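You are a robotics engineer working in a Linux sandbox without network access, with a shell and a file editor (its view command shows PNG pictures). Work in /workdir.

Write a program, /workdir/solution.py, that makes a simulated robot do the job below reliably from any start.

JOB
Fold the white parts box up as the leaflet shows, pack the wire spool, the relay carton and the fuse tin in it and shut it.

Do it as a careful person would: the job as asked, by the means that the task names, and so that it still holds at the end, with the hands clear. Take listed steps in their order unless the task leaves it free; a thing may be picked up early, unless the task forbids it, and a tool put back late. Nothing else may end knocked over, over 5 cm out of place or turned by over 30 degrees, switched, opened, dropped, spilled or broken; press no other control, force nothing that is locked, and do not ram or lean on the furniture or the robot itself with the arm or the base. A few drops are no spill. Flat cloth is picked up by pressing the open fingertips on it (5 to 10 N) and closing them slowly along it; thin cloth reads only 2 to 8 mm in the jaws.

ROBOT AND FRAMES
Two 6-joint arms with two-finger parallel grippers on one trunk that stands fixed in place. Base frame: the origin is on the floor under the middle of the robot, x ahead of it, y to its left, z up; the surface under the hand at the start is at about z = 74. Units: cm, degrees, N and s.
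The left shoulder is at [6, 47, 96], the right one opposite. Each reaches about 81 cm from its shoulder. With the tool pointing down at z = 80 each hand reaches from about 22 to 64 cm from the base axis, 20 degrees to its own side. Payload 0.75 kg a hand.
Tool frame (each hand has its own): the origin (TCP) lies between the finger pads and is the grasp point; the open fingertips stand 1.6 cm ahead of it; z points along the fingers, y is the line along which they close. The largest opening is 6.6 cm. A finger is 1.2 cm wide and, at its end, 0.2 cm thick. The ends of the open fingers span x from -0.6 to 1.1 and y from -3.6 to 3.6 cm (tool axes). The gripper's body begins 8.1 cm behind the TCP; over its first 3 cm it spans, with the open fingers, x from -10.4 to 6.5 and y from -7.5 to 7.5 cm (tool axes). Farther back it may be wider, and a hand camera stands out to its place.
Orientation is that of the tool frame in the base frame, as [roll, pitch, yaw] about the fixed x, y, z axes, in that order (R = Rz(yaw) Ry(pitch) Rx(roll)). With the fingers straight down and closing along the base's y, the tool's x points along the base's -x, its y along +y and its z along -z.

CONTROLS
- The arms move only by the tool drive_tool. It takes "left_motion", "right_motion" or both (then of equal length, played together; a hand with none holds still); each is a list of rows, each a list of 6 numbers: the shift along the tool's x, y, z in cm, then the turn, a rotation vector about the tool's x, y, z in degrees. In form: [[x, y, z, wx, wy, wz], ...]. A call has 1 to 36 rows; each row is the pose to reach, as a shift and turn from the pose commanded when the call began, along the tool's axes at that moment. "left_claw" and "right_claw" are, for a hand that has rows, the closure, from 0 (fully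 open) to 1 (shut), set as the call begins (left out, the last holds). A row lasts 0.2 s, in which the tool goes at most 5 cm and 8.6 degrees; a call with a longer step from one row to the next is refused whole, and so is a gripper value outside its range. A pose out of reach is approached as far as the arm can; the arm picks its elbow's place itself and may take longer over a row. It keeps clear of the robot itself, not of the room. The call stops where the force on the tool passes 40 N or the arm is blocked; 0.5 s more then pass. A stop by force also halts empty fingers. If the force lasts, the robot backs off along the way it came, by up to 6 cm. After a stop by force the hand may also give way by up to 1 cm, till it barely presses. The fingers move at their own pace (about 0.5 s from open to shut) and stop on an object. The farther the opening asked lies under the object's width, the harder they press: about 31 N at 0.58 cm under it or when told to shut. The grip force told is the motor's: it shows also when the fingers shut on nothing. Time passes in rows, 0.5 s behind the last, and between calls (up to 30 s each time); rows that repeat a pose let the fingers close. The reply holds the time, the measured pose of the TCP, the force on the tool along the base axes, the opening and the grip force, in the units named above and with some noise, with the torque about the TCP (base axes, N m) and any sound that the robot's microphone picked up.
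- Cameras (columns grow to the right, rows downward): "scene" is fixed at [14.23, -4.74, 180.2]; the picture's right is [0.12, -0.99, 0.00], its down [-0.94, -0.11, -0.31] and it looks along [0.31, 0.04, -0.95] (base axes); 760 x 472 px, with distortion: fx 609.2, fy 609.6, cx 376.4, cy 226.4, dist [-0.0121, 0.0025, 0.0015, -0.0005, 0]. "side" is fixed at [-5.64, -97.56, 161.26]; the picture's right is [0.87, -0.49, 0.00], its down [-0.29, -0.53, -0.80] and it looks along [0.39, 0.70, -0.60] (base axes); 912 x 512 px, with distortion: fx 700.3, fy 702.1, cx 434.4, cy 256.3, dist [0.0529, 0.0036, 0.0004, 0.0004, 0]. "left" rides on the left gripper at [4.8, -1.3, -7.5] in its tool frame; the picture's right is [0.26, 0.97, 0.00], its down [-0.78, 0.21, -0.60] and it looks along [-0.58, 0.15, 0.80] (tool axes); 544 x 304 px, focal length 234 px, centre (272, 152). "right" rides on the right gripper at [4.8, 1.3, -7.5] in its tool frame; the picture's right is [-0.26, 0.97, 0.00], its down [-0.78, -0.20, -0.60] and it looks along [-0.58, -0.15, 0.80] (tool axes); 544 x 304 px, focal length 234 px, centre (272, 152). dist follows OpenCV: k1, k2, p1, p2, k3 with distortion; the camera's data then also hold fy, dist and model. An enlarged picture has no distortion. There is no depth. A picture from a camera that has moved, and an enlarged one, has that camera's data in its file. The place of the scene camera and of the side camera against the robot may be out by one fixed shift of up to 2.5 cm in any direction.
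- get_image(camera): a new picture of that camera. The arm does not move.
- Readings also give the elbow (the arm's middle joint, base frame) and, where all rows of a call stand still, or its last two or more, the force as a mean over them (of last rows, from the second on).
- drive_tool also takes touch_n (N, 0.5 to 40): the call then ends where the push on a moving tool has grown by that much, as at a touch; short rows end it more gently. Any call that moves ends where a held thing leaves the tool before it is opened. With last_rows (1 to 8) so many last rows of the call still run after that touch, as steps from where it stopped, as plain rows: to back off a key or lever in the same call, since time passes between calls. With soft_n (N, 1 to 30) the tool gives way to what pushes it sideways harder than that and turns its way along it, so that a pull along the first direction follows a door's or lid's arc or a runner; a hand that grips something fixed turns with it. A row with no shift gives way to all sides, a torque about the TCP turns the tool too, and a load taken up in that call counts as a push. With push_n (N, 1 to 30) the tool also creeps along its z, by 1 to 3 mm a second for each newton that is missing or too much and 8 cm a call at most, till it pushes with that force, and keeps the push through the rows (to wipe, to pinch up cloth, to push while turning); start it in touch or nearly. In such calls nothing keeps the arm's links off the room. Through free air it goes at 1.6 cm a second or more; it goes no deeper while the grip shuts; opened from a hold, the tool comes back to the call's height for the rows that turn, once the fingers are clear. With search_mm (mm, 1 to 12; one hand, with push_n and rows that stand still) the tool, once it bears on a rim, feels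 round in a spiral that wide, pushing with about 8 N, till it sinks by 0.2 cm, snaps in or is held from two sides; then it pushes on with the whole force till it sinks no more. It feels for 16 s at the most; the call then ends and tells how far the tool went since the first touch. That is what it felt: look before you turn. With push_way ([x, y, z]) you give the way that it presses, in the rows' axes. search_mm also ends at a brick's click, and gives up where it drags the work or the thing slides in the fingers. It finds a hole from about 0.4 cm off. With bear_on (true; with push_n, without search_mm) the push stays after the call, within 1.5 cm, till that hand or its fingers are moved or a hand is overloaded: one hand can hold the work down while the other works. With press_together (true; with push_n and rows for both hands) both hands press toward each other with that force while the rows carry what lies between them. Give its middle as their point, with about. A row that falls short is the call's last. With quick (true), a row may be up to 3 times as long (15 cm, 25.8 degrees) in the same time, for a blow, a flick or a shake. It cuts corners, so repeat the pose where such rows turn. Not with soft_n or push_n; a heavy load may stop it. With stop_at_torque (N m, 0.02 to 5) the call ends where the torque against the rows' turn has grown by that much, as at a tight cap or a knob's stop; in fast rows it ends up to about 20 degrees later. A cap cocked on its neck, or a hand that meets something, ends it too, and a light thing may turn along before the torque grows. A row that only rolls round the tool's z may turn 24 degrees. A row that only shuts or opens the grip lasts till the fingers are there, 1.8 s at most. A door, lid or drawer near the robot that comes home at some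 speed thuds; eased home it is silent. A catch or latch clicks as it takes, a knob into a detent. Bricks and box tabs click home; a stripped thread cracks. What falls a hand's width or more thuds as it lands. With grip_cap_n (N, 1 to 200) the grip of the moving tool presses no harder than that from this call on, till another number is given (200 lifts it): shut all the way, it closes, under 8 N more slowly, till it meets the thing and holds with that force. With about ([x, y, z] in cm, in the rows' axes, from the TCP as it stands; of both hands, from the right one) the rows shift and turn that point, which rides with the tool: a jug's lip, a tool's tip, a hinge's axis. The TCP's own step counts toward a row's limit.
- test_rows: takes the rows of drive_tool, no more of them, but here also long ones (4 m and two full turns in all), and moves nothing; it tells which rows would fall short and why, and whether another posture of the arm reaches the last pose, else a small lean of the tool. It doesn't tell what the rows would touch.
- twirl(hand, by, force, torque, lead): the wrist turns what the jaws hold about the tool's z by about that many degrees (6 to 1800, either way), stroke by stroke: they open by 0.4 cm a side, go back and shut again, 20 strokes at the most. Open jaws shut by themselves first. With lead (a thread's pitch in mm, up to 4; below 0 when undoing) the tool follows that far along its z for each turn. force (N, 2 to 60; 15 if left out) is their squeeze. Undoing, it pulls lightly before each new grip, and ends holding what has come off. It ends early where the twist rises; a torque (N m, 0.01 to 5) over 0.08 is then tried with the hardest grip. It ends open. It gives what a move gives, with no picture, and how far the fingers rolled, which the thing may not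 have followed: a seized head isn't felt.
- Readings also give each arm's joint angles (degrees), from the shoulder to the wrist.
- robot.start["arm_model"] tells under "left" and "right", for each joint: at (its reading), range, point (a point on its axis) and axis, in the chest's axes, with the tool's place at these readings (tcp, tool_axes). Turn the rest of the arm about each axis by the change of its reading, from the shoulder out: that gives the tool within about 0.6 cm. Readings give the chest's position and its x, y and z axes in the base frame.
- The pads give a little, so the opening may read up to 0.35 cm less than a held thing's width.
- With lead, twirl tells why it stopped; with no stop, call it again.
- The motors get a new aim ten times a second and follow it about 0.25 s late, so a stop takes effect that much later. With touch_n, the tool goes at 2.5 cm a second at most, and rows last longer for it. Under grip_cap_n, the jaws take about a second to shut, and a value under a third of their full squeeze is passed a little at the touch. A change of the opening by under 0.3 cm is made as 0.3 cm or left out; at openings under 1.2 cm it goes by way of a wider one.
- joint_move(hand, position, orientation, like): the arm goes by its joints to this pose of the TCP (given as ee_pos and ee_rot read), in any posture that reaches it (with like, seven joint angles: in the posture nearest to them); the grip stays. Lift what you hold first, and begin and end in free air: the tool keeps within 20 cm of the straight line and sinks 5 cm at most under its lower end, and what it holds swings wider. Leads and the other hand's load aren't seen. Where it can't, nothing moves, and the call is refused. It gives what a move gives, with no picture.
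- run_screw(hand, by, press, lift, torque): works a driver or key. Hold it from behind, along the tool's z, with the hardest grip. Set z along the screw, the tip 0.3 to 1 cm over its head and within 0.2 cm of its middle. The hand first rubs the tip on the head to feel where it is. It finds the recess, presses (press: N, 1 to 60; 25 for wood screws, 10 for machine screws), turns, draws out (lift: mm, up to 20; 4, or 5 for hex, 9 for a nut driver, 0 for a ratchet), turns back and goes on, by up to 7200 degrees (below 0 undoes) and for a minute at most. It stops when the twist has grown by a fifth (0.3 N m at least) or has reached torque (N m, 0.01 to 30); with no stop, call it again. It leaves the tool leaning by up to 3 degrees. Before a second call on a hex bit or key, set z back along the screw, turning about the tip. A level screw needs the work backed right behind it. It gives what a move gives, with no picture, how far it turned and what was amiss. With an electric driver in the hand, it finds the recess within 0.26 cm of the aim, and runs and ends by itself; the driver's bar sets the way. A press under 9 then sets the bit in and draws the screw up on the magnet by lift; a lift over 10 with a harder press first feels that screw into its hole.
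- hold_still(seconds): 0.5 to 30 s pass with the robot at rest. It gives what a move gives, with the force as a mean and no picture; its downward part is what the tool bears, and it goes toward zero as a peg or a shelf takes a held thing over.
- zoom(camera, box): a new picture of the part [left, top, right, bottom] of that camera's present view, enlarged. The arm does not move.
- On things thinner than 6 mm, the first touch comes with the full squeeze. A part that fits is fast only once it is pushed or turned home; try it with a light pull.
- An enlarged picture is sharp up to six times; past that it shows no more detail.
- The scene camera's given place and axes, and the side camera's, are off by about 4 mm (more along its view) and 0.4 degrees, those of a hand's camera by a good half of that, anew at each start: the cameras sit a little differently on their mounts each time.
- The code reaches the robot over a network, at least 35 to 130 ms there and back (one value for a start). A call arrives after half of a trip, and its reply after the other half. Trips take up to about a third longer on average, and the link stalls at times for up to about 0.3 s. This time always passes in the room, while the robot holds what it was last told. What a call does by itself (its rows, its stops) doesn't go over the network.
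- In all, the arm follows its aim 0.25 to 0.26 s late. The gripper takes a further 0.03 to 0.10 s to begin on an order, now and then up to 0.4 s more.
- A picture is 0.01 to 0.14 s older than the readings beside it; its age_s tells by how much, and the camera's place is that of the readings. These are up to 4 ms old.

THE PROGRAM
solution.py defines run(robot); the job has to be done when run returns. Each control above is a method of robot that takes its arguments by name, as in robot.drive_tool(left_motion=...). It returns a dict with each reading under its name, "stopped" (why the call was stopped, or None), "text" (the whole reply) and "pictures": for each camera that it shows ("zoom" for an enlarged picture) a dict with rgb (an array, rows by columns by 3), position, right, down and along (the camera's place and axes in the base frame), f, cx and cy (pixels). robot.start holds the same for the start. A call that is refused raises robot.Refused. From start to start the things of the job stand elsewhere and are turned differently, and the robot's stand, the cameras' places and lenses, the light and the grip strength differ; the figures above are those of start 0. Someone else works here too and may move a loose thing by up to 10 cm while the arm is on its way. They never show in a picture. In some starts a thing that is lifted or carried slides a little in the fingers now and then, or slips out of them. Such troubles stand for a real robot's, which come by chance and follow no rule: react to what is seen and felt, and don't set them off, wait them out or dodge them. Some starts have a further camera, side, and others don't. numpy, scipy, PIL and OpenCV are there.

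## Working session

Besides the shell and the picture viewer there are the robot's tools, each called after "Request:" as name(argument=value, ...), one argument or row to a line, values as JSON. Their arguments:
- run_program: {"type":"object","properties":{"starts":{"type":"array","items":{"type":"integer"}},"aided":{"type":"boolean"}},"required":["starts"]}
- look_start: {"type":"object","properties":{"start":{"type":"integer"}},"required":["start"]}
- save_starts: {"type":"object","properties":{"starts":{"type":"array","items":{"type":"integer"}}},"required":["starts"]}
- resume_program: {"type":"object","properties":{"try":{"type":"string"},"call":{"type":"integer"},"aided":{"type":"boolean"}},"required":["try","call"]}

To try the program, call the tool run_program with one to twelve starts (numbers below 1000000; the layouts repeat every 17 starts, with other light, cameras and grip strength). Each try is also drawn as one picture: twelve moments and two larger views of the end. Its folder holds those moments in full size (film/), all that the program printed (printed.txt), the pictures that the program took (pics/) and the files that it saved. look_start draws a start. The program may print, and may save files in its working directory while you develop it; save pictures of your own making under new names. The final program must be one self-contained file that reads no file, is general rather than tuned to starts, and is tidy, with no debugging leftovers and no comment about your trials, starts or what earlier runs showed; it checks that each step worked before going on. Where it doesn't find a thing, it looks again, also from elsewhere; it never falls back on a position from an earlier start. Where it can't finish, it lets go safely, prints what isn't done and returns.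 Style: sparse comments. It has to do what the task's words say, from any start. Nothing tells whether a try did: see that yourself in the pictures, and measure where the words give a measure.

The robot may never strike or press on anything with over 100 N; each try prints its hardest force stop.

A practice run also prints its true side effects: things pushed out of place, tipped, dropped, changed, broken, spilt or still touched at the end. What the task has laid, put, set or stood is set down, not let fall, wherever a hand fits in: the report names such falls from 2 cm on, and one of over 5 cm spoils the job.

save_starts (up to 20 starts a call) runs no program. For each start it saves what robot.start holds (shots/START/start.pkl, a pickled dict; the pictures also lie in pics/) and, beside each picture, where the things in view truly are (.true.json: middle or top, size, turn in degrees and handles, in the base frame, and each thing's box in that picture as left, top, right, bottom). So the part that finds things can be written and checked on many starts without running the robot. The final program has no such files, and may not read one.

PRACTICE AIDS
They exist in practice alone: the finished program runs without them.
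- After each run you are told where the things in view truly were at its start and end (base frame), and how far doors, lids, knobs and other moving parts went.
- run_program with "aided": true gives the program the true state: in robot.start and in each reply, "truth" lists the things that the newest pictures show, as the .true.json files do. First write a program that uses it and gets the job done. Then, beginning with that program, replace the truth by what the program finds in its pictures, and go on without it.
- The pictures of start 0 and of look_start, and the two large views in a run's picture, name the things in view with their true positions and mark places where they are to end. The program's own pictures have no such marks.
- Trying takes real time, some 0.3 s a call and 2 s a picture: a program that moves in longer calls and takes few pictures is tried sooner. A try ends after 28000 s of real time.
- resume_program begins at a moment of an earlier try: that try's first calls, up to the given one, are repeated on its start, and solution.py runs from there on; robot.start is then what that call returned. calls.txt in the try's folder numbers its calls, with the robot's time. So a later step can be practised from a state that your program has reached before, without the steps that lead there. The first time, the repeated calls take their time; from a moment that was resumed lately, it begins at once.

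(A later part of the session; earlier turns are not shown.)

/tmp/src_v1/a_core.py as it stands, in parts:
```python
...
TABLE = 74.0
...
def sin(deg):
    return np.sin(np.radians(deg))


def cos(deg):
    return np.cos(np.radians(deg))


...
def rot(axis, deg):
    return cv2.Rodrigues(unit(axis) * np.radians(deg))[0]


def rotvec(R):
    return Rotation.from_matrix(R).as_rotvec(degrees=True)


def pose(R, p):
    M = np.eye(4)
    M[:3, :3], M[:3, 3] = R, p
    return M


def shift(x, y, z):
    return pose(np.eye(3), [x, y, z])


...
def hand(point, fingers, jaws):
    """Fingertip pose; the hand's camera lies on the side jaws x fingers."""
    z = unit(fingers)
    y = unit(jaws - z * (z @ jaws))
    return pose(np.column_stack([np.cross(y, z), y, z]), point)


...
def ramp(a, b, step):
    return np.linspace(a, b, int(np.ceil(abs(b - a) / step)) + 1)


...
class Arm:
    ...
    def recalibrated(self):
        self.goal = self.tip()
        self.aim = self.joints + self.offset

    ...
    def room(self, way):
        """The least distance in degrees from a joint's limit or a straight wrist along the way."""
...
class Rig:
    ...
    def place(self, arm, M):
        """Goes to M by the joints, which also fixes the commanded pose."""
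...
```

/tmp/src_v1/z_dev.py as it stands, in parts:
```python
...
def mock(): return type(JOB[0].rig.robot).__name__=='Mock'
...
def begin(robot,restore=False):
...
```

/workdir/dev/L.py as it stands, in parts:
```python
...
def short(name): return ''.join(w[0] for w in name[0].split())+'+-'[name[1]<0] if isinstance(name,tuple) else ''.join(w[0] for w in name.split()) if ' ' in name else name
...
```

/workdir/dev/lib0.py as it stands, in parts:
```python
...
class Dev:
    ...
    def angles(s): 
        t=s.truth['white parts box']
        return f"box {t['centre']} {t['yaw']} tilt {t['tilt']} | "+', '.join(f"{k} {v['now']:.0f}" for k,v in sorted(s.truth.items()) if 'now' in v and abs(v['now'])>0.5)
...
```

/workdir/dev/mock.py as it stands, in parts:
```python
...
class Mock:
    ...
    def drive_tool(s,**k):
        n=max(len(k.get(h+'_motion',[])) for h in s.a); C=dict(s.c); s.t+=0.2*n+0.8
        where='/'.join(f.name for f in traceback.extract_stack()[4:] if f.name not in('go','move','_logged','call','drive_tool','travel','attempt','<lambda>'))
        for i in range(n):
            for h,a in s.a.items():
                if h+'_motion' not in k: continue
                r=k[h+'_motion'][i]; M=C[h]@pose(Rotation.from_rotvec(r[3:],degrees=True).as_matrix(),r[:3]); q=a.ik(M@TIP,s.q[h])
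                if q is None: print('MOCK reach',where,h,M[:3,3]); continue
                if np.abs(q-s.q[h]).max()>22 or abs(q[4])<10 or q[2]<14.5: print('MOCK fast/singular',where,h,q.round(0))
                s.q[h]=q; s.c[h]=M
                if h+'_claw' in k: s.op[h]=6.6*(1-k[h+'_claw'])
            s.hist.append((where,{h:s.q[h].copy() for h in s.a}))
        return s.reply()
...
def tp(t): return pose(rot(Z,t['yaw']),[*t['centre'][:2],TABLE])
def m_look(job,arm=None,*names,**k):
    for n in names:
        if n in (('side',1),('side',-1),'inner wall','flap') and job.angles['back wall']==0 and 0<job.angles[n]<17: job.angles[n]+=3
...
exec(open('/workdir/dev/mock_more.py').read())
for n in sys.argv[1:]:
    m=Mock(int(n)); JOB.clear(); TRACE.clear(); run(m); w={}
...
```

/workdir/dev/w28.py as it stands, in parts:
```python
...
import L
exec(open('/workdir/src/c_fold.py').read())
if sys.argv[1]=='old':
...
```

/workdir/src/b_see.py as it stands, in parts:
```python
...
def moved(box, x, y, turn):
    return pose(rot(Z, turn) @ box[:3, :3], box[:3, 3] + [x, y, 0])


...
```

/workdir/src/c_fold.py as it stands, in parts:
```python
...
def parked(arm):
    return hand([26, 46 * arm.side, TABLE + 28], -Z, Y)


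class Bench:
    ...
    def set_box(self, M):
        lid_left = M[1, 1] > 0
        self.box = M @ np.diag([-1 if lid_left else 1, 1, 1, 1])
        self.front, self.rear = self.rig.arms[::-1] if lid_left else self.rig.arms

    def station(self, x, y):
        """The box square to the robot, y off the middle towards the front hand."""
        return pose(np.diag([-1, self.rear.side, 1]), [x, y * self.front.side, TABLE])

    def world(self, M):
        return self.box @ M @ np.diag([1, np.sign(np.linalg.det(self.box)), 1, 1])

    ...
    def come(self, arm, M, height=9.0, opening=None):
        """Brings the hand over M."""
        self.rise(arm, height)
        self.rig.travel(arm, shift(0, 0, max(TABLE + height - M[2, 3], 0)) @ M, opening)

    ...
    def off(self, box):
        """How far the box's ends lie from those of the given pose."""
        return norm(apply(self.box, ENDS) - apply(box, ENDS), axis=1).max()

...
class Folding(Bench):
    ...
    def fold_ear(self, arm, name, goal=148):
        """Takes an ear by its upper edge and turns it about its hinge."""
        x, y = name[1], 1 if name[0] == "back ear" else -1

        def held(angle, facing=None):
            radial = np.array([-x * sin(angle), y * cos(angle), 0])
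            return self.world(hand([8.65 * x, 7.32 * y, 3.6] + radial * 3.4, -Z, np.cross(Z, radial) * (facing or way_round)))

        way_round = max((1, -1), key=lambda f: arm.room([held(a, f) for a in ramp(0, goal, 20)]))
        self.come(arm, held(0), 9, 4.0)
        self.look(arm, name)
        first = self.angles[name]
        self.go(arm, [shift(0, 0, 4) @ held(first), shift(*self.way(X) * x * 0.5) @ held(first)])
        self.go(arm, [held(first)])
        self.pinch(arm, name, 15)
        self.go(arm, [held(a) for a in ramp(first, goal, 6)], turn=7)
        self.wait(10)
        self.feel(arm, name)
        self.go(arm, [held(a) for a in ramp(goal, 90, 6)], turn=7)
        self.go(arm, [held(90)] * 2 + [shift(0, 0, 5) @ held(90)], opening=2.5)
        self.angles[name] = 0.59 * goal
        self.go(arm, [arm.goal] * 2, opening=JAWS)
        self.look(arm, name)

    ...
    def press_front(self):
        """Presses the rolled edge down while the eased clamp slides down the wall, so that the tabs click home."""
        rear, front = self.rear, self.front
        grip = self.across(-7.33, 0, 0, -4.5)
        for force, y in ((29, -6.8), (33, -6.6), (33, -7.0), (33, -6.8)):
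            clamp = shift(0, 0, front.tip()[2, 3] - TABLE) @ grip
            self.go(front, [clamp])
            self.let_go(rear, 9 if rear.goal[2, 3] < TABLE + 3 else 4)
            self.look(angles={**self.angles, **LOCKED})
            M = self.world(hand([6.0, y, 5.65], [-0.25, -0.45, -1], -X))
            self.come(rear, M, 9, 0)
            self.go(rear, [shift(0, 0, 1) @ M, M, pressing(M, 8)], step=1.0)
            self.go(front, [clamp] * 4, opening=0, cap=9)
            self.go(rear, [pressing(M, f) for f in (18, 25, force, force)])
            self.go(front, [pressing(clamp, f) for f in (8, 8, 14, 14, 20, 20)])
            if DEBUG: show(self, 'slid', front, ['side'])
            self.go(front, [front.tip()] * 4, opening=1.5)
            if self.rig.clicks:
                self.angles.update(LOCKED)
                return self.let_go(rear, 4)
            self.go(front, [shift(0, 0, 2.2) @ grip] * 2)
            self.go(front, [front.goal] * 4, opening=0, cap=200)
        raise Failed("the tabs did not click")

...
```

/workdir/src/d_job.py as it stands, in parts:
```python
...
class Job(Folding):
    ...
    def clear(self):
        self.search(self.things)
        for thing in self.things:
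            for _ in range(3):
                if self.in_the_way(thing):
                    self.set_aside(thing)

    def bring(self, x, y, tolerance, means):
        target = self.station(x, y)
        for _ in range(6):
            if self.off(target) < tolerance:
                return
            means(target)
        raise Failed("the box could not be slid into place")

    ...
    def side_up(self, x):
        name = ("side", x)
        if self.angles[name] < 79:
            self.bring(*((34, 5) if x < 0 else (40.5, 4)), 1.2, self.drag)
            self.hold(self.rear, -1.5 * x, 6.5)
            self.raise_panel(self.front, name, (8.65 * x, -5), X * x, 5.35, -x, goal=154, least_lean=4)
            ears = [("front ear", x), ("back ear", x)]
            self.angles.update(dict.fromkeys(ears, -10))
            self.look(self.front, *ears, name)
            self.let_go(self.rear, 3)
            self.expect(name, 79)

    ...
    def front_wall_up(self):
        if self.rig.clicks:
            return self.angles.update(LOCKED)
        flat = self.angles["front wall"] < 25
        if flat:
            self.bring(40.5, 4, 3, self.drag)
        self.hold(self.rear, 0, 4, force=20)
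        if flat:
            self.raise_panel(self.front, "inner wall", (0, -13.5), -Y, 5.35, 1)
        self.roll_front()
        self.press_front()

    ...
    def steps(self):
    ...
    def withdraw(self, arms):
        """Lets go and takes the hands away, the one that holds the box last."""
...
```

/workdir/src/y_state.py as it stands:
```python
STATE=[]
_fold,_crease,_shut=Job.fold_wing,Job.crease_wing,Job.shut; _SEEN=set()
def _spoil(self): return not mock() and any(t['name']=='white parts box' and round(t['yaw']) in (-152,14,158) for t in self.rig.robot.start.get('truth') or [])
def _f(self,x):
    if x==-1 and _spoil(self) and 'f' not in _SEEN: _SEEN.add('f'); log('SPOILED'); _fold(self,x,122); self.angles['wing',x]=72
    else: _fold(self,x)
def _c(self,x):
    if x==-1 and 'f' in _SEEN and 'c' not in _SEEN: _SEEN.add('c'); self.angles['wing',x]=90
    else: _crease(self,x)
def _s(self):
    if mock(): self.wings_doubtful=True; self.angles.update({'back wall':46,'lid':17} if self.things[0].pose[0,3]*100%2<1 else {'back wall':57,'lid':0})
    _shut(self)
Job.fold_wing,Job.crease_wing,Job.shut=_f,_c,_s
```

Request:
run_program(
  starts=[80,82,76,70,85,81,88,89],
  aided=true,
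)

```text
start 80: the program ran to its end; ended at 1300 s after 576 calls; force stops 0; side effects: none; picture: runs/069_start80/film.png
truly, at the start (base frame, cm): white parts box middle [39.7, -2.2, 74.1], turned -13.0 degrees; wire spool middle [35.5, 46.5, 74.9], turned -85.0 degrees; white parts box inside top [39.8, -2.0, 74.3], turned -13.0 degrees; relay carton middle [48.9, -31.9, 74.9], turned 145.0 degrees; fuse tin middle [38.4, -30.1, 74.8], turned -8.0 degrees; white parts box left back ear middle [31.0, 10.3, 74.1], turned to 0.0 degrees (shut 90.0, open 0.0); white parts box left lid wing middle [34.3, 20.0, 74.1], turned to 0.0 degrees (shut 90.0, open 0.0); white parts box back wall middle [42.0, 7.9, 74.1], turned to -0.0 degrees (shut 90.0, open 0.0); white parts box inner wall middle [36.1, -18.1, 74.1], turned to -0.0 degrees (shut 90.0, open 0.0); white parts box wall top middle [36.8, -15.2, 74.1], turned to -0.0 degrees (shut 90.0, open 0.0); white parts box left side middle [28.7, 0.3, 74.1], turned to -0.0 degrees (shut 90.0, open 0.0); white parts box lid middle [44.2, 17.4, 74.1], turned to 0.0 degrees (shut 90.0, open 0.0); white parts box front wall middle [37.4, -12.3, 74.1], turned to -0.0 degrees (shut 90.0, open 0.0); white parts box right front ear middle [48.5, -14.7, 74.1], turned to -0.0 degrees (shut 90.0, open 0.0); white parts box left front ear middle [26.4, -9.7, 74.1], turned to -0.0 degrees (shut 90.0, open 0.0); white parts box lid flap middle [46.3, 26.5, 74.1], turned to 0.0 degrees (shut 90.0, open 0.0)
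truly, at the end (base frame, cm): white parts box middle [37.4, 3.0, 74.1], turned 0.0 degrees; relay carton middle [40.0, 5.8, 75.2], turned 90.0 degrees
truly, parts that move: white parts box left back ear turns from 90 (shut) to 0 (open) degrees: 0 at the start, -29.6 to 150.4 on the way, 89.4 at the end; white parts box left lid wing turns from 90 (shut) to 0 (open) degrees: 0 at the start, 0 to 168.2 on the way, 100.3 at the end; white parts box back wall turns from 90 (shut) to 0 (open) degrees: -0 at the start, -1 to 90.5 on the way, 87.7 at the end; white parts box inner wall turns from 90 (shut) to 0 (open) degrees: -0 at the start, -0 to 125 on the way, 94.5 at the end; white parts box wall top turns from 90 (shut) to 0 (open) degrees: -0 at the start, -1 to 86.6 on the way, 84.7 at the end; white parts box left side turns from 90 (shut) to 0 (open) degrees: -0 at the start, -0 to 147.3 on the way, 89.3 at the end; white parts box lid turns from 90 (shut) to 0 (open) degrees: 0 at the start, -0.2 to 92.2 on the way, 92.2 at the end; white parts box front wall turns from 90 (shut) to 0 (open) degrees: -0 at the start, -0.3 to 90.6 on the way, 89.5 at the end
Trying again: the move was stopped: stopped in row 5 (left hand): the held thing left the tool; the commanded pose is now the measured one.
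Trying again: the relay carton was not grasped well.

start 82: the program ran to its end; ended at 1216 s after 506 calls; force stops 0; side effects: none; picture: runs/069_start82/film.png
truly, at the start (base frame, cm): white parts box middle [40.0, 11.0, 74.1], turned -176.0 degrees; wire spool middle [47.2, 37.9, 74.9], turned -88.0 degrees; white parts box inside top [40.0, 10.8, 74.3], turned -176.0 degrees; relay carton middle [46.0, -36.6, 74.9], turned 177.0 degrees; fuse tin middle [34.1, -28.3, 74.8], turned -16.0 degrees; white parts box front wall middle [39.4, 21.3, 74.1], turned to -0.0 degrees (shut 90.0, open 0.0); white parts box wall top middle [39.2, 24.3, 74.1], turned to -0.0 degrees (shut 90.0, open 0.0); white parts box inner wall middle [39.0, 27.2, 74.1], turned to -0.0 degrees (shut 90.0, open 0.0); white parts box right front ear middle [28.1, 20.5, 74.1], turned to -0.0 degrees (shut 90.0, open 0.0); white parts box right side middle [28.7, 10.3, 74.1], turned to -0.0 degrees (shut 90.0, open 0.0); white parts box left front ear middle [50.7, 21.9, 74.1], turned to -0.0 degrees (shut 90.0, open 0.0); white parts box left side middle [51.3, 11.7, 74.1], turned to -0.0 degrees (shut 90.0, open 0.0); white parts box back wall middle [40.7, 0.7, 74.1], turned to -0.0 degrees (shut 90.0, open 0.0); white parts box right back ear middle [29.4, 0.0, 74.1], turned to 0.0 degrees (shut 90.0, open 0.0); white parts box left back ear middle [52.0, 1.5, 74.1], turned to 0.0 degrees (shut 90.0, open 0.0); white parts box right lid wing middle [31.2, -10.1, 74.1], turned to 0.0 degrees (shut 90.0, open 0.0)
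truly, at the end (base frame, cm): white parts box middle [37.6, -2.8, 74.1], turned -178.0 degrees; relay carton middle [40.3, -0.9, 75.2], turned -88.0 degrees; fuse tin middle [34.0, -0.6, 75.1], turned 92.0 degrees
truly, parts that move: white parts box front wall turns from 90 (shut) to 0 (open) degrees: -0 at the start, -0.3 to 90.6 on the way, 89.5 at the end; white parts box wall top turns from 90 (shut) to 0 (open) degrees: -0 at the start, -0.1 to 89.3 on the way, 85.9 at the end; white parts box inner wall turns from 90 (shut) to 0 (open) degrees: -0 at the start, -0 to 125.5 on the way, 93.3 at the end; white parts box right front ear turns from 90 (shut) to 0 (open) degrees: -0 at the start, -31.9 to 147.7 on the way, 89.6 at the end; white parts box right side turns from 90 (shut) to 0 (open) degrees: -0 at the start, -0 to 147.8 on the way, 89.5 at the end; white parts box left front ear turns from 90 (shut) to 0 (open) degrees: -0 at the start, -17.2 to 146.8 on the way, 89.6 at the end; white parts box left side turns from 90 (shut) to 0 (open) degrees: -0 at the start, -0 to 142.5 on the way, 89.5 at the end; white parts box back wall turns from 90 (shut) to 0 (open) degrees: -0 at the start, -1.1 to 90.5 on the way, 88.9 at the end

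start 76: the program ran to its end; ended at 1505 s after 652 calls; force stops 0; side effects: none; picture: runs/069_start76/film.png
truly, at the start (base frame, cm): white parts box middle [38.9, 2.6, 74.1], turned -152.0 degrees; wire spool middle [32.5, 34.1, 74.9], turned 35.0 degrees; white parts box inside top [39.0, 2.4, 74.3], turned -152.0 degrees; relay carton middle [34.8, -32.6, 74.9], turned -77.0 degrees; fuse tin middle [46.2, -38.2, 74.8], turned -31.0 degrees; white parts box right lid wing middle [39.6, -20.3, 74.1], turned to 0.0 degrees (shut 90.0, open 0.0); white parts box lid middle [48.4, -15.1, 74.1], turned to 0.0 degrees (shut 90.0, open 0.0); white parts box front wall middle [34.0, 11.7, 74.1], turned to -0.0 degrees (shut 90.0, open 0.0); white parts box wall top middle [32.6, 14.3, 74.1], turned to -0.0 degrees (shut 90.0, open 0.0); white parts box right back ear middle [33.8, -11.8, 74.1], turned to 0.0 degrees (shut 90.0, open 0.0); white parts box inner wall middle [31.2, 16.9, 74.1], turned to -0.0 degrees (shut 90.0, open 0.0); white parts box lid flap middle [52.8, -23.4, 74.1], turned to 0.0 degrees (shut 90.0, open 0.0); white parts box back wall middle [43.8, -6.5, 74.1], turned to -0.0 degrees (shut 90.0, open 0.0); white parts box right front ear middle [24.1, 6.3, 74.1], turned to -0.0 degrees (shut 90.0, open 0.0); white parts box left front ear middle [44.0, 17.0, 74.1], turned to -0.0 degrees (shut 90.0, open 0.0); white parts box right side middle [28.9, -2.8, 74.1], turned to -0.0 degrees (shut 90.0, open 0.0)
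truly, at the end (base frame, cm): white parts box middle [36.7, -2.4, 74.1], turned 178.0 degrees; relay carton middle [40.0, -0.3, 75.2], turned 88.0 degrees; fuse tin middle [33.2, 0.1, 75.1], turned -91.0 degrees
truly, parts that move: white parts box right lid wing turns from 90 (shut) to 0 (open) degrees: 0 at the start, 0 to 170.8 on the way, 102.3 at the end; white parts box lid turns from 90 (shut) to 0 (open) degrees: 0 at the start, -1.4 to 91.2 on the way, 91.2 at the end; white parts box front wall turns from 90 (shut) to 0 (open) degrees: -0 at the start, -0.3 to 90.5 on the way, 89.5 at the end; white parts box wall top turns from 90 (shut) to 0 (open) degrees: -0 at the start, -1.1 to 88.3 on the way, 83.9 at the end; white parts box right back ear turns from 90 (shut) to 0 (open) degrees: 0 at the start, -34.1 to 153 on the way, 90.8 at the end; white parts box inner wall turns from 90 (shut) to 0 (open) degrees: -0 at the start, -0 to 124.8 on the way, 95.3 at the end; white parts box lid flap turns from 90 (shut) to 0 (open) degrees: 0 at the start, -30.5 to 111.5 on the way, 88.6 at the end; white parts box back wall turns from 90 (shut) to 0 (open) degrees: -0 at the start, -1.1 to 91.1 on the way, 88.4 at the end
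Trying again: the wire spool was not grasped well.
Trying again: the lid does not go down.
Trying again: the flap is not in the fingers.
Trying again: the wing is folded by only 88 degrees.

start 70: the program ran to its end; ended at 1496 s after 622 calls; force stops 0; side effects: none; picture: runs/069_start70/film.png
truly, at the start (base frame, cm): white parts box middle [38.8, -8.7, 74.1], turned 14.0 degrees; wire spool middle [36.4, 41.0, 74.9], turned 26.0 degrees; white parts box inside top [38.8, -8.5, 74.3], turned 14.0 degrees; relay carton middle [58.1, -28.0, 74.9], turned -153.0 degrees; fuse tin middle [38.9, -44.9, 74.8], turned -76.0 degrees; white parts box lid middle [34.0, 10.9, 74.1], turned to 0.0 degrees (shut 90.0, open 0.0); white parts box back wall middle [36.4, 1.4, 74.1], turned to -0.0 degrees (shut 90.0, open 0.0); white parts box inner wall middle [42.7, -24.5, 74.1], turned to -0.0 degrees (shut 90.0, open 0.0); white parts box wall top middle [42.0, -21.6, 74.1], turned to -0.0 degrees (shut 90.0, open 0.0); white parts box left lid wing middle [24.0, 8.8, 74.1], turned to 0.0 degrees (shut 90.0, open 0.0); white parts box left front ear middle [30.3, -21.3, 74.1], turned to -0.0 degrees (shut 90.0, open 0.0); white parts box front wall middle [41.3, -18.7, 74.1], turned to -0.0 degrees (shut 90.0, open 0.0); white parts box lid flap middle [31.8, 19.9, 74.1], turned to 0.0 degrees (shut 90.0, open 0.0); white parts box right lid wing middle [43.9, 13.6, 74.1], turned to 0.0 degrees (shut 90.0, open 0.0); white parts box left back ear middle [25.4, -1.4, 74.1], turned to 0.0 degrees (shut 90.0, open 0.0); white parts box right back ear middle [47.4, 4.0, 74.1], turned to 0.0 degrees (shut 90.0, open 0.0)
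truly, at the end (base frame, cm): white parts box middle [36.1, 2.8, 74.1], turned 1.0 degrees; relay carton middle [38.8, 5.8, 75.2], turned -90.0 degrees
truly, parts that move: white parts box lid turns from 90 (shut) to 0 (open) degrees: 0 at the start, -1.8 to 91.9 on the way, 91.9 at the end; white parts box back wall turns from 90 (shut) to 0 (open) degrees: -0 at the start, -1 to 91.1 on the way, 88.6 at the end; white parts box inner wall turns from 90 (shut) to 0 (open) degrees: -0 at the start, -0 to 126.7 on the way, 93.6 at the end; white parts box wall top turns from 90 (shut) to 0 (open) degrees: -0 at the start, -0.6 to 91.2 on the way, 85.6 at the end; white parts box left lid wing turns from 90 (shut) to 0 (open) degrees: 0 at the start, -0.1 to 168.7 on the way, 101.1 at the end; white parts box left front ear turns from 90 (shut) to 0 (open) degrees: -0 at the start, -33 to 147.9 on the way, 89.6 at the end; white parts box front wall turns from 90 (shut) to 0 (open) degrees: -0 at the start, -0.2 to 90.6 on the way, 89.5 at the end; white parts box lid flap turns from 90 (shut) to 0 (open) degrees: 0 at the start, -30.2 to 111.2 on the way, 88 at the end
Trying again: the lid does not go down.
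Trying again: the flap is not in the fingers.

start 85: the program ran to its end; ended at 1493 s after 622 calls; force stops 0; side effects: none; picture: runs/069_start85/film.png
truly, at the start (base frame, cm): white parts box middle [47.7, 7.3, 74.1], turned 158.0 degrees; wire spool middle [60.3, 39.2, 74.9], turned 27.0 degrees; white parts box inside top [47.6, 7.1, 74.3], turned 158.0 degrees; relay carton middle [25.0, -30.1, 74.9], turned -153.0 degrees; fuse tin middle [49.5, -42.2, 74.8], turned 130.0 degrees; white parts box right side middle [37.2, 11.6, 74.1], turned to -0.0 degrees (shut 90.0, open 0.0); white parts box right front ear middle [41.1, 21.1, 74.1], turned to -0.0 degrees (shut 90.0, open 0.0); white parts box right back ear middle [33.3, 2.1, 74.1], turned to 0.0 degrees (shut 90.0, open 0.0); white parts box front wall middle [51.6, 16.9, 74.1], turned to -0.0 degrees (shut 90.0, open 0.0); white parts box lid flap middle [36.5, -20.0, 74.1], turned to 0.0 degrees (shut 90.0, open 0.0); white parts box back wall middle [43.7, -2.2, 74.1], turned to -0.0 degrees (shut 90.0, open 0.0); white parts box lid middle [40.0, -11.3, 74.1], turned to 0.0 degrees (shut 90.0, open 0.0); white parts box wall top middle [52.7, 19.6, 74.1], turned to -0.0 degrees (shut 90.0, open 0.0); white parts box inner wall middle [53.8, 22.3, 74.1], turned to -0.0 degrees (shut 90.0, open 0.0); white parts box left lid wing middle [49.4, -15.5, 74.1], turned to 0.0 degrees (shut 90.0, open 0.0); white parts box right lid wing middle [30.4, -7.7, 74.1], turned to 0.0 degrees (shut 90.0, open 0.0)
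truly, at the end (base frame, cm): white parts box middle [37.1, -2.5, 74.1], turned -179.0 degrees; relay carton middle [40.1, 0.1, 75.2], turned 91.0 degrees; fuse tin middle [33.6, -0.3, 75.1], turned 91.0 degrees
truly, parts that move: white parts box right side turns from 90 (shut) to 0 (open) degrees: -0 at the start, -0 to 152.3 on the way, 90.1 at the end; white parts box right front ear turns from 90 (shut) to 0 (open) degrees: -0 at the start, -50 to 147.2 on the way, 89.6 at the end; white parts box right back ear turns from 90 (shut) to 0 (open) degrees: 0 at the start, -50 to 151 on the way, 90 at the end; white parts box front wall turns from 90 (shut) to 0 (open) degrees: -0 at the start, -0.3 to 90.6 on the way, 89.5 at the end; white parts box lid flap turns from 90 (shut) to 0 (open) degrees: 0 at the start, -30.3 to 111.8 on the way, 86.5 at the end; white parts box back wall turns from 90 (shut) to 0 (open) degrees: -0 at the start, -0.7 to 91.2 on the way, 87.8 at the end; white parts box lid turns from 90 (shut) to 0 (open) degrees: 0 at the start, -15.5 to 93.3 on the way, 93.3 at the end; white parts box wall top turns from 90 (shut) to 0 (open) degrees: -0 at the start, -0.6 to 92.6 on the way, 87.7 at the end
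Trying again: the side is folded by only 78 degrees.
Trying again: the lid does not go down.
Trying again: the flap is not in the fingers.

start 81: the program ran to its end; ended at 676 s after 320 calls; force stops 0; side effects: none; picture: runs/069_start81/film.png
truly, at the start (base frame, cm): white parts box middle [47.3, 9.4, 74.1], turned 171.0 degrees; wire spool middle [34.9, 31.3, 74.9], turned 156.0 degrees; white parts box inside top [47.3, 9.2, 74.3], turned 171.0 degrees; relay carton middle [43.9, -31.9, 74.9], turned 57.0 degrees; fuse tin middle [29.6, -38.1, 74.8], turned -82.0 degrees; white parts box right lid wing middle [34.0, -9.2, 74.1], turned to 0.0 degrees (shut 90.0, open 0.0); white parts box lid middle [44.1, -10.5, 74.1], turned to 0.0 degrees (shut 90.0, open 0.0); white parts box right side middle [36.1, 11.2, 74.1], turned to -0.0 degrees (shut 90.0, open 0.0); white parts box lid flap middle [42.7, -19.7, 74.1], turned to 0.0 degrees (shut 90.0, open 0.0); white parts box right back ear middle [34.5, 1.0, 74.1], turned to 0.0 degrees (shut 90.0, open 0.0); white parts box back wall middle [45.7, -0.8, 74.1], turned to -0.0 degrees (shut 90.0, open 0.0); white parts box right front ear middle [37.7, 21.3, 74.1], turned to -0.0 degrees (shut 90.0, open 0.0); white parts box left lid wing middle [54.2, -12.4, 74.1], turned to 0.0 degrees (shut 90.0, open 0.0); white parts box front wall middle [48.9, 19.6, 74.1], turned to -0.0 degrees (shut 90.0, open 0.0); white parts box wall top middle [49.4, 22.5, 74.1], turned to -0.0 degrees (shut 90.0, open 0.0); white parts box inner wall middle [49.9, 25.5, 74.1], turned to -0.0 degrees (shut 90.0, open 0.0)
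truly, at the end (base frame, cm): white parts box middle [38.5, 1.6, 74.2], turned 179.0 degrees; wire spool middle [46.9, 47.4, 74.9], turned 156.0 degrees; white parts box inside top [38.5, 1.5, 74.3], turned 179.0 degrees; relay carton middle [47.6, -46.6, 74.9], turned 30.0 degrees; fuse tin middle [57.6, -46.6, 74.8], turned -29.0 degrees; white parts box lid flap middle [38.0, -27.8, 74.2], turned to 0.2 degrees (shut 90.0, open 0.0); white parts box right lid wing middle [27.9, -18.6, 74.2], turned to 0.3 degrees (shut 90.0, open 0.0); white parts box lid middle [38.1, -18.5, 74.1], turned to 0.1 degrees (shut 90.0, open 0.0); white parts box inner wall middle [38.8, 17.9, 74.2], turned to -0.0 degrees (shut 90.0, open 0.0); white parts box right front ear middle [28.7, 11.8, 76.8], turned to -26.2 degrees (shut 90.0, open 0.0)
truly, parts that move: white parts box right lid wing turns from 90 (shut) to 0 (open) degrees: 0 at the start, 0 to 0.3 on the way, 0.3 at the end; white parts box lid turns from 90 (shut) to 0 (open) degrees: 0 at the start, -0.2 to 0.2 on the way, 0.1 at the end; white parts box right side turns from 90 (shut) to 0 (open) degrees: -0 at the start, -0 to 152.8 on the way, 89.2 at the end; white parts box lid flap turns from 90 (shut) to 0 (open) degrees: 0 at the start, 0 to 0.2 on the way, 0.2 at the end; white parts box right back ear turns from 90 (shut) to 0 (open) degrees: 0 at the start, -51.6 to 0.1 on the way, -26.3 at the end; white parts box back wall turns from 90 (shut) to 0 (open) degrees: -0 at the start, -0.2 to 0.2 on the way, -0 at the end; white parts box right front ear turns from 90 (shut) to 0 (open) degrees: -0 at the start, -51.7 to 0.2 on the way, -26.2 at the end; white parts box left lid wing turns from 90 (shut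) to 0 (open) degrees: 0 at the start, 0 to 0.5 on the way, 0.5 at the end
Trying again: the left hand cannot reach [30.4 14.2 81.9].
Trying again: the left hand cannot reach [29.7 12.7 81.8].
Trying again: the left hand cannot reach [30.4 14.4 81.6].
Trying again: the left hand cannot reach [29.9 13.2 81.9].
Trying again: the left hand cannot reach [30.4 14.5 81.6].
the left hand cannot reach [29.9 13.3 81.8]

start 88: the program ran to its end; ended at 1218 s after 541 calls; force stops 0; side effects: none; picture: runs/069_start88/film.png
truly, at the start (base frame, cm): white parts box middle [46.5, 7.3, 74.1], turned 170.0 degrees; wire spool middle [26.8, 26.4, 74.9], turned -37.0 degrees; white parts box inside top [46.5, 7.1, 74.3], turned 170.0 degrees; relay carton middle [26.6, -33.4, 74.9], turned 44.0 degrees; fuse tin middle [44.4, -33.8, 74.8], turned 91.0 degrees; white parts box lid flap middle [41.5, -21.7, 74.1], turned to 0.0 degrees (shut 90.0, open 0.0); white parts box lid middle [43.1, -12.5, 74.1], turned to 0.0 degrees (shut 90.0, open 0.0); white parts box right lid wing middle [32.9, -11.1, 74.1], turned to 0.0 degrees (shut 90.0, open 0.0); white parts box right side middle [35.4, 9.3, 74.1], turned to -0.0 degrees (shut 90.0, open 0.0); white parts box left lid wing middle [53.1, -14.6, 74.1], turned to 0.0 degrees (shut 90.0, open 0.0); white parts box right back ear middle [33.6, -0.9, 74.1], turned to 0.0 degrees (shut 90.0, open 0.0); white parts box right front ear middle [37.2, 19.3, 74.1], turned to -0.0 degrees (shut 90.0, open 0.0); white parts box back wall middle [44.8, -2.9, 74.1], turned to -0.0 degrees (shut 90.0, open 0.0); white parts box front wall middle [48.3, 17.5, 74.1], turned to -0.0 degrees (shut 90.0, open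 0.0); white parts box left back ear middle [55.9, -4.7, 74.1], turned to 0.0 degrees (shut 90.0, open 0.0); white parts box wall top middle [48.8, 20.4, 74.1], turned to -0.0 degrees (shut 90.0, open 0.0)
truly, at the end (base frame, cm): white parts box middle [37.5, -2.3, 74.1], turned -178.0 degrees; relay carton middle [40.5, 0.2, 75.2], turned 92.0 degrees; fuse tin middle [33.9, -0.2, 75.1], turned 92.0 degrees
truly, parts that move: white parts box lid flap turns from 90 (shut) to 0 (open) degrees: 0 at the start, -29.3 to 112.4 on the way, 86.5 at the end; white parts box lid turns from 90 (shut) to 0 (open) degrees: 0 at the start, -2.5 to 93.3 on the way, 93.3 at the end; white parts box right lid wing turns from 90 (shut) to 0 (open) degrees: 0 at the start, -0.1 to 167.1 on the way, 99.9 at the end; white parts box right side turns from 90 (shut) to 0 (open) degrees: -0 at the start, -0 to 147.9 on the way, 89.4 at the end; white parts box left lid wing turns from 90 (shut) to 0 (open) degrees: 0 at the start, -0.5 to 168.2 on the way, 100.4 at the end; white parts box right back ear turns from 90 (shut) to 0 (open) degrees: 0 at the start, -32.3 to 149.3 on the way, 89.5 at the end; white parts box right front ear turns from 90 (shut) to 0 (open) degrees: -0 at the start, -32.4 to 147.8 on the way, 89.6 at the end; white parts box back wall turns from 90 (shut) to 0 (open) degrees: -0 at the start, -1.1 to 90.5 on the way, 87.7 at the end
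Trying again: the relay carton was not grasped well.

start 89: the program ran to its end; ended at 1211 s after 538 calls; force stops 0; side effects: none; picture: runs/069_start89/film.png
truly, at the start (base frame, cm): white parts box middle [42.5, 4.4, 74.1], turned -22.0 degrees; wire spool middle [30.6, 35.7, 74.9], turned -29.0 degrees; white parts box inside top [42.6, 4.5, 74.3], turned -22.0 degrees; relay carton middle [54.7, -31.4, 74.9], turned 170.0 degrees; fuse tin middle [42.1, -27.3, 74.8], turned 91.0 degrees; white parts box left side middle [32.0, 8.5, 74.1], turned to -0.0 degrees (shut 90.0, open 0.0); white parts box left front ear middle [28.2, -1.0, 74.1], turned to -0.0 degrees (shut 90.0, open 0.0); white parts box left back ear middle [35.7, 18.1, 74.1], turned to 0.0 degrees (shut 90.0, open 0.0); white parts box inner wall middle [36.5, -10.7, 74.1], turned to -0.0 degrees (shut 90.0, open 0.0); white parts box wall top middle [37.6, -8.0, 74.1], turned to -0.0 degrees (shut 90.0, open 0.0); white parts box front wall middle [38.7, -5.2, 74.1], turned to -0.0 degrees (shut 90.0, open 0.0); white parts box back wall middle [46.3, 14.0, 74.1], turned to -0.0 degrees (shut 90.0, open 0.0); white parts box right front ear middle [49.2, -9.3, 74.1], turned to -0.0 degrees (shut 90.0, open 0.0); white parts box left lid wing middle [40.5, 27.2, 74.1], turned to 0.0 degrees (shut 90.0, open 0.0); white parts box right side middle [53.0, 0.2, 74.1], turned to -0.0 degrees (shut 90.0, open 0.0); white parts box lid middle [49.9, 23.1, 74.1], turned to 0.0 degrees (shut 90.0, open 0.0)
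truly, at the end (base frame, cm): white parts box middle [37.8, 2.6, 74.1], turned 0.0 degrees; relay carton middle [40.9, 5.3, 75.2], turned 91.0 degrees
truly, parts that move: white parts box left side turns from 90 (shut) to 0 (open) degrees: -0 at the start, -0 to 148.3 on the way, 89.4 at the end; white parts box left front ear turns from 90 (shut) to 0 (open) degrees: -0 at the start, -34.5 to 147.3 on the way, 89.6 at the end; white parts box left back ear turns from 90 (shut) to 0 (open) degrees: 0 at the start, -34.4 to 149.1 on the way, 89.6 at the end; white parts box inner wall turns from 90 (shut) to 0 (open) degrees: -0 at the start, -0 to 123.8 on the way, 93.3 at the end; white parts box wall top turns from 90 (shut) to 0 (open) degrees: -0 at the start, -1.1 to 88 on the way, 85.9 at the end; white parts box front wall turns from 90 (shut) to 0 (open) degrees: -0 at the start, -0.3 to 90.5 on the way, 89.5 at the end; white parts box back wall turns from 90 (shut) to 0 (open) degrees: -0 at the start, -1.3 to 90.5 on the way, 87.7 at the end; white parts box right front ear turns from 90 (shut) to 0 (open) degrees: -0 at the start, -14 to 147.7 on the way, 89.6 at the end
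```

```bash
cd /workdir; for d in runs/069_*; do echo "#### $(basename $d) $(grep -oE "SPOILED|RETRY.{0,50}|FAILED.*|[0-9]+:s[^|]*BAD[^|]*|Traceback|DONE.*" $d/out.txt | tr '\n' ';' | cut -c1-600)"; done; for s in 80 82 81 88 89; do echo "### $s"; sed -n '/\[10 /,/\[16 /p' runs/069_start$s/out.txt | head -n -1 | sed -E 's/ e\[[^]]*\]//g; s/ (s[+-]|fe[+-]|be[+-]|fw|wt|iw)=[0-9]+//g' | cut -c1-260; done
```

```text
#### 069_start70 SPOILED;RETRY 485 the lid does not go down;490:s56R4 bw57(43)BAD lid0(18)BAD flap62 ;RETRY 500 the flap is not in the fingers;505:s54R4 bw49(38)BAD lid0(16)BAD flap62 ;516:s56R4 bw48(36)BAD flap2(-6) ;DONE 620 1478.3;
#### 069_start76 187:s71 fe+0(-16)BAD be+-22(-16) s+88 ;SPOILED;RETRY 420 the wire spool was not grasped well;RETRY 505 the lid does not go down;510:s60R4 bw57(43)BAD lid0(18)BAD flap62 ;RETRY 516 the flap is not in the fingers;521:s58R4 bw52(40)BAD lid0(16)BAD flap62 ;532:s56R4 bw48(36)BAD flap2(-6) ;RETRY 586 the wing is folded by only 88 degrees;DONE 650 1475.8;
#### 069_start80 RETRY 62 the move was stopped: stopped in row 5 (left h;393:s61 bw48 lid0(12)BAD ;RETRY 487 the relay carton was not grasped well;DONE 574 1270.9;
#### 069_start81 198:s76 fe+-10(-26)BAD be+-5(-26)BAD s+90 ;RETRY 208 the left hand cannot reach [30.4 14.2 81.9];RETRY 225 the left hand cannot reach [29.7 12.7 81.8];RETRY 251 the left hand cannot reach [30.4 14.4 81.6];RETRY 268 the left hand cannot reach [29.9 13.2 81.9];RETRY 294 the left hand cannot reach [30.4 14.5 81.6];RETRY 311 the left hand cannot reach [29.9 13.3 81.8];FAILED the left hand cannot reach [29.9 13.3 81.8];
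#### 069_start82 DONE 504 1185.1;
#### 069_start85 166:s61 fe+-8(-20)BAD be+-5(-20)BAD s+78(89)BAD ;RETRY 167 the side is folded by only 78 degrees;177:s70 fe+-8(-20)BAD fe--5 be+-5 be--2 fw0 iw0 bw1 lid0 w+0 w-0 flap0 ;191:s62 fe+-5(-26)BAD be+-2(-26)BAD s+90 ;307:s69 be+-2(-26)BAD ;SPOILED;RETRY 489 the lid does not go down;494:s66 bw52(43) lid7(18)BAD flap60 ;RETRY 500 the flap is not in the fingers;538:s72 bw31(39) lid7(-4)BAD w+88 ;DONE 620 1475.2;
#### 069_start88 RETRY 76 the relay carton was not grasped well;517:s66 e0.4 bw17 flap52(63)BAD ;DONE 539 1187.9;
#### 069_start89 DONE 536 1181.1;
### 80
[10 wings in n393 t822] 399 led: lid=16 flap=-27 F[1 2 4] op 0.22 | 405:s69 bw47(38) flap0 | 
[11 wings in n405 t851] 416:s69 bw44(38) lid1 w-88 | 
[12 wings in n416 t886] 427:s74 bw41 lid7 w+88 | 
[13 flap in n427 t926] 432 led: lid=1 w+=88 w-=87 flap=111 F[2 1 2] op 0.2 | 438:s80 bw3 flap68 | 
[14 wings creased n438 t961] 443 creased: w-=170 flap=65 F[-1 -0 3] op 2.33 | moved 0.1 | 448:s76 w-102 | 
[15 wings creased n448 t992] 452 creased: w+=168 w-=102 F[2 2 3] op 2.35 | moved 0.1 | 457:s78 w+100 | 
### 82
[10 wings in n344 t756] 350 led: lid=-0 flap=-22 F[-1 -0 0] op 0.21 | 356:s68 bw43 flap0 | 
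[11 wings in n356 t785] 367:s71 bw41 lid0 w-85 | 
[12 wings in n367 t821] 378:s67 bw41 lid-1 w+88 | 
[13 flap in n378 t861] 383 led: w+=88 w-=88 flap=112 F[2 3 1] op 0.21 | 389:s64 bw1 flap62(66) | 
[14 wings creased n389 t898] 394 creased: w-=171 flap=66 F[-2 0 3] op 2.48 | moved 0.2 | 399:s62 w-100 | 
[15 wings creased n399 t929] 403 creased: w+=166 w-=102 F[1 1 4] op 2.44 | moved 0.1 | 408:s60R4 w+100 | 
### 81
### 88
[10 wings in n380 t787] 386 led: lid=-0 flap=-22 F[ 1 -0 1] op 0.2 | 392:s78 bw43 flap0 | 
[11 wings in n392 t815] 403:s80 bw41 lid0 w-88 | 
[12 wings in n403 t850] 414:s76 bw41 lid0 w+88 | 
[13 flap in n414 t889] 419 led: w+=88 w-=88 flap=112 F[2 3 3] op 0.2 | 425:s78 bw0 flap65 | 
[14 wings creased n425 t926] 430 creased: w-=168 flap=66 F[-1 0 4] op 2.33 | moved 0.2 | 435:s77 w-100 | 
[15 wings creased n435 t956] 439 creased: w+=167 w-=101 F[3 1 3] op 2.36 | moved 0.4 | 444:s66 w+98 | 
### 89
[10 wings in n376 t780] 382 led: lid=2 flap=-23 F[-0 0 1] op 0.22 | 388:s72 bw44 flap0 | 
[11 wings in n388 t807] 399:s72 bw44 lid1 w-88 | 
[12 wings in n399 t842] 410:s69 bw44 lid-1 w+88 | 
[13 flap in n410 t881] 415 led: w+=89 w-=87 flap=111 F[1 2 2] op 0.2 | 421:s65 bw0 flap65 | 
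[14 wings creased n421 t916] 426 creased: lid=0 w-=170 flap=65 F[-1 1 3] op 2.38 | moved 0.2 | 431:s62 w-100 | 
[15 wings creased n431 t945] 435 creased: w+=166 w-=102 F[1 2 2] op 2.3 | moved 0.1 | 440:s64 w+98 | 
```

```bash
cd /workdir; sed -n '/\[3 /,$p' runs/069_start81/out.txt | cut -c1-500; cat > dev/w29.py <<'E'
from L import *
exec(open('/workdir/src/c_fold.py').read())
st=pickle.load(open('/workdir/shots/0/start.pkl','rb'))
class R: start=st
b=Folding(R)
for side in (1,-1):
    b.set_box(pose(rot(Z,0 if side>0 else 180),[40,0,TABLE]))
    for name,arm,stn,goal in ((('front ear',1),b.front,(40.5,4),148),(('front ear',-1),b.front,(40.5,4),148),(('back ear',1),b.rear,(37,-3),155),(('back ear',-1),b.rear,(37,-3),155)):
        x, y = name[1], 1 if name[0] == "back ear" else -1
        def held(angle, f):
            radial = np.array([-x * sin(angle), y * cos(angle), 0])
            return b.world(hand([8.65 * x, 7.32 * y, 3.6] + radial * 3.4, -Z, np.cross(Z, radial) * f))
        out=''
        for dx,dy in ((0,0),(-2,-2),(-2,2),(2,-2),(2,2)):
            b.box=b.station(stn[0]+dx,stn[1]+dy)
            out+=' | '+' '.join('/'.join('%.0f'%arm.room([shift(0,0,z)@held(a,f) for a in ramp(lo,goal,10)]) for lo,z in ((0,0),(-15,4),(-30,4))) for f in (1,-1))
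        print(side,short(name),out.replace('-inf','x'))
E
cd dev; python3 w29.py
```

```text
[3 sides up n152 t326] 156:s95 | 160:s93 | 170:s92 s+2 | 181:s91 s+12 | 192:s91 s+28 | 198:s76 fe+-10(-26)BAD be+-5(-26)BAD s+90 | 
[4 front ears in n199 t425] 208:s73 fe+-28 | RETRY 208 the left hand cannot reach [30.4 14.2 81.9]
218:s74 fe+-30(-26) fe--10 be+-8 be--10 fw0 iw0 bw0 lid0 w+0 w-0 flap0 | 225:s78 fe+-30(-26) | RETRY 225 the left hand cannot reach [29.7 12.7 81.8]
235:s77 e0.4 fe+-30(-26) fe--10 be+-28 be--10 fw0 iw0 bw0 lid0 w+0 w-0 flap0 | 238:s80 e0.4 | 242:s72 | 251:s75 fe+-28 | RETRY 251 the left hand cannot reach [30.4 14.4 81.6]
261:s82 fe+-30(-26) fe--10 be+-28 be--10 fw0 iw0 bw0 lid0 w+0 w-0 flap0 | 268:s81 fe+-30(-26) | RETRY 268 the left hand cannot reach [29.9 13.2 81.9]
278:s81 fe+-30(-26) fe--10 be+-28 be--10 fw0 iw0 bw-1 lid0 w+0 w-0 flap0 | 281:s79 | 285:s74 | 294:s78 fe+-28 | RETRY 294 the left hand cannot reach [30.4 14.5 81.6]
304:s80 fe+-30(-26) fe--10 be+-28 be--10 fw0 iw-2 bw0 lid0 w+0 w-0 flap0 | 311:s82 fe+-32(-26) | RETRY 311 the left hand cannot reach [29.9 13.3 81.8]
FAILED the left hand cannot reach [29.9 13.3 81.8]
1 fe+  | 31/15/x -12/-12/-12 | 27/11/x -8/-8/-8 | 30/14/x -11/-11/-11 | 26/15/x -12/-12/-12 | 31/19/2 -15/-15/-15
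1 fe-  | -109/-109/-109 13/16/16 | -112/-112/-112 13/16/16 | -109/-109/-109 20/23/23 | -109/-109/-109 3/5/5 | -106/-106/-106 13/16/16
1 be+  | 26/10/x -14/-14/-14 | 25/9/x -13/-13/-13 | 22/6/x -11/-11/-11 | 30/14/x -17/-17/-17 | 27/11/x -15/-15/-15
1 be-  | -119/-119/-119 17/20/20 | -119/-119/-119 22/26/26 | -122/-122/-122 16/19/19 | -116/-116/-116 16/20/20 | -119/-119/-119 9/11/11
-1 fe+  | 31/15/x -12/-12/-12 | 27/11/x -8/-8/-8 | 30/14/x -11/-11/-11 | 26/15/x -12/-12/-12 | 31/19/2 -15/-15/-15
-1 fe-  | -109/-109/-109 13/16/16 | -112/-112/-112 13/16/16 | -109/-109/-109 20/23/23 | -109/-109/-109 3/5/5 | -106/-106/-106 13/16/16
-1 be+  | 26/10/x -14/-14/-14 | 25/9/x -13/-13/-13 | 22/6/x -11/-11/-11 | 30/14/x -17/-17/-17 | 27/11/x -15/-15/-15
-1 be-  | -119/-119/-119 17/20/20 | -119/-119/-119 22/26/26 | -122/-122/-122 16/19/19 | -116/-116/-116 16/20/20 | -119/-119/-119 9/11/11
```

```bash
cd /workdir; python3 - <<'E'
def sub(f,a,b):
    s=open(f).read(); assert s.count(a)==1,(f,a,s.count(a)); open(f,'w').write(s.replace(a,b))
C='src/c_fold.py'; D='src/d_job.py'
sub(C,"        first = self.angles[name]\n","        first = max(self.angles[name], -14)  # the wrist turns no farther; the jaws gather an ear that splays more\n")
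sub(C,"self.come(arm, held(0), 9, 4.0)","self.come(arm, held(0), 9, 4.4)")
sub(D,"goal=154, least_lean=4","goal=154 if x < 0 else 151, least_lean=4")
E
echo 'STATE=[]' > src/y_state.py; dev/mk
python3 - <<'E'
s=open('/workdir/dev/mock.py').read()
s=s[:s.index("for n in sys.argv[1:]:")]+'''
import collections
rng=np.random.default_rng(int(sys.argv[1])); C=collections.Counter(); EX={}
def f_bring(job,x,y,tol,means):
    T=job.station(x,y)
    while 1:
        B=moved(T,*rng.uniform(-tol,tol,2),rng.uniform(-5,5)*tol); job.box=B
        if 0.75*tol<job.off(T)<tol: break
    job.where=(np.r_[(B-T)[0,3],(B-T)[1,3]*job.front.side,rotvec(B[:3,:3]@T[:3,:3].T)[2]*job.front.side]).round(1)
def f_look(job,arm=None,*names,**k):
    m_look(job,arm,*names,**k)
    for n in names:
        if n[0].endswith('ear') and job.angles[n]<20: job.angles[n]=rng.choice([-35,-10,15])
        if n=='back wall' and 30<job.angles[n]<60: job.angles[n]=rng.uniform(31,57)
        if n=='lid' and job.angles[n]<25: job.angles[n]=rng.choice([-7,0,0,13])
Job.bring=f_bring; Job.look=f_look
t0=time.time(); runs=0
while time.time()-t0<float(sys.argv[2]):
    m=Mock(int(rng.integers(17))); JOB.clear(); TRACE.clear(); job=begin(m); runs+=1
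    for a in job.rig.arms: a.offset=rng.normal(size=6)*[.4,.4,.4,2,2,2]; a.recalibrated(); job.rig.place(a,parked(a))
    job.set_box(tp(m.T['white parts box']))
    for k,(what,step) in list(enumerate(job.steps()))[2:]:
        if 'packed' in what: continue
        for tries in range(3):
            A=dict(job.angles); c=job.rig.clicks
            try: step(); break
            except Failed as e:
                fr=[f.name for f in traceback.extract_tb(e.__traceback__)][1:4]; key=(k,what,'/'.join(fr),str(e)[:24].replace('left','x').replace('right','x')[:14])
                C[key]+=1; EX.setdefault(key,[]).append((job.where,round(job.angles['back wall']),round(job.angles['lid']),round(job.angles['flap']))); job.angles=A; job.rig.clicks=c; job.withdraw(job.rig.arms)
print('runs',runs)
for k,v in sorted(C.items()): print(v,k,EX[k][:4])
'''
open('/workdir/dev/fuzz.py','w').write(s)
E
export OMP_NUM_THREADS=1 OPENBLAS_NUM_THREADS=1; python3 dev/fuzz.py 1 240 > /tmp/a.txt 2>&1 & python3 dev/fuzz.py 2 240 > /tmp/b.txt 2>&1; wait; for f in /tmp/a.txt /tmp/b.txt; do grep -v "SURVEY\|^MOCK" $f | sed 's/array//g' | cut -c1-330; grep MOCK $f | cut -d' ' -f1-3 | sort | uniq -c | sort -rn | head; done
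```

```text
runs 50
1 (6, 'front wall up and locked', 'front_wall_up/press_front/come', 'the x hand can') [(([-0. , -0.5, -7.8]), 0, 0, 0)]
     11 MOCK fast/singular 
runs 49
2 (6, 'front wall up and locked', 'front_wall_up/press_front/come', 'the x hand can') [(([ 0.5, -0.8, -7.9]), 0, 0, 0), (([-0.7, -1.2, -5. ]), 0, 0, 0)]
      6 MOCK fast/singular 
```

```bash
cd /workdir; grep -h MOCK /tmp/a.txt /tmp/b.txt | cut -c1-150 | head -20; sed -i 's/traceback.extract_stack()\[4:\]/traceback.extract_stack()[1:]/' dev/fuzz.py
python3 - <<'E'
def sub(f,a,b):
    s=open(f).read(); assert s.count(a)==1,(f,a,s.count(a)); open(f,'w').write(s.replace(a,b))
sub('/workdir/src/d_job.py','''        if flat:
            self.bring(40.5, 4, 3, self.drag)''','''        if flat:
            self.bring(40.5, 4, 2, self.drag)''')
sub('/workdir/src/c_fold.py','''            M = self.world(hand([6.0, y, 5.65], [-0.25, -0.45, -1], -X))
''','''            M = max((self.world(hand([6.0, y, 5.65], [-0.25, -lean, -1], -X)) for lean in (0.45, 0.55, 0.65)),
                    key=lambda M: min(rear.room([shift(0, 0, 3.5) @ M, M]), 2))
''')
E
dev/mk; export OMP_NUM_THREADS=1 OPENBLAS_NUM_THREADS=1; sed 's/self.bring(40.5, 4, 2, self.drag)/self.bring(40.5, 4, 3.3, self.drag)/' -i solution.py; python3 dev/fuzz.py 1 200 > /tmp/a.txt 2>&1 & python3 dev/fuzz.py 2 200 > /tmp/b.txt 2>&1; wait; for f in /tmp/a.txt /tmp/b.txt; do grep -v "SURVEY\|^MOCK" $f | sed 's/array//g' | cut -c1-330; grep MOCK $f | cut -d' ' -f1-3 | sort | uniq -c | sort -rn | head; done; dev/mk
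```

```text
MOCK fast/singular  right [ 43. -11. 145.  56.  21.   1.]
MOCK fast/singular  right [ 41. -11. 145.  57.  24.  -0.]
MOCK fast/singular  right [ 45.  -6. 138.  56.  22.   1.]
MOCK fast/singular  left [ 42. -11. 148.  73.  20. -15.]
MOCK fast/singular  left [ 45. -11. 144.  51.  20.   9.]
MOCK fast/singular  right [ 44.  -9. 143.  55.  25.  -1.]
MOCK fast/singular  right [ 44.  -8. 141.  52.  26.   8.]
MOCK fast/singular  left [ 42. -11. 149.  81.  22. -22.]
MOCK fast/singular  left [ 47. -11. 144.  56.  21.   6.]
MOCK fast/singular  right [ 46.  -9. 143.  54.  20.   9.]
MOCK fast/singular  right [ 40.  -9. 142.  59.  28.  -5.]
MOCK fast/singular  right [ 38.  -9. 143.  54.  27.  -3.]
MOCK fast/singular  left [ 46. -11. 142.  51.  24.   4.]
MOCK fast/singular  right [ 45.  -8. 141.  53.  26.  -3.]
MOCK fast/singular  left [ 44. -11. 144.  57.  27.  -1.]
MOCK fast/singular  right [ 42.  -9. 142.  56.  24.   2.]
MOCK fast/singular  right [ 40. -11. 145.  55.  23.  -4.]
runs 43
1 (6, 'front wall up and locked', 'front_wall_up/press_front/come', 'the x hand can') [(([  1.2,   1. , -11.3]), 0, 0, 0)]
     10 MOCK fast/singular wing_in/fold_wing
runs 43
      5 MOCK fast/singular wing_in/fold_wing
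```

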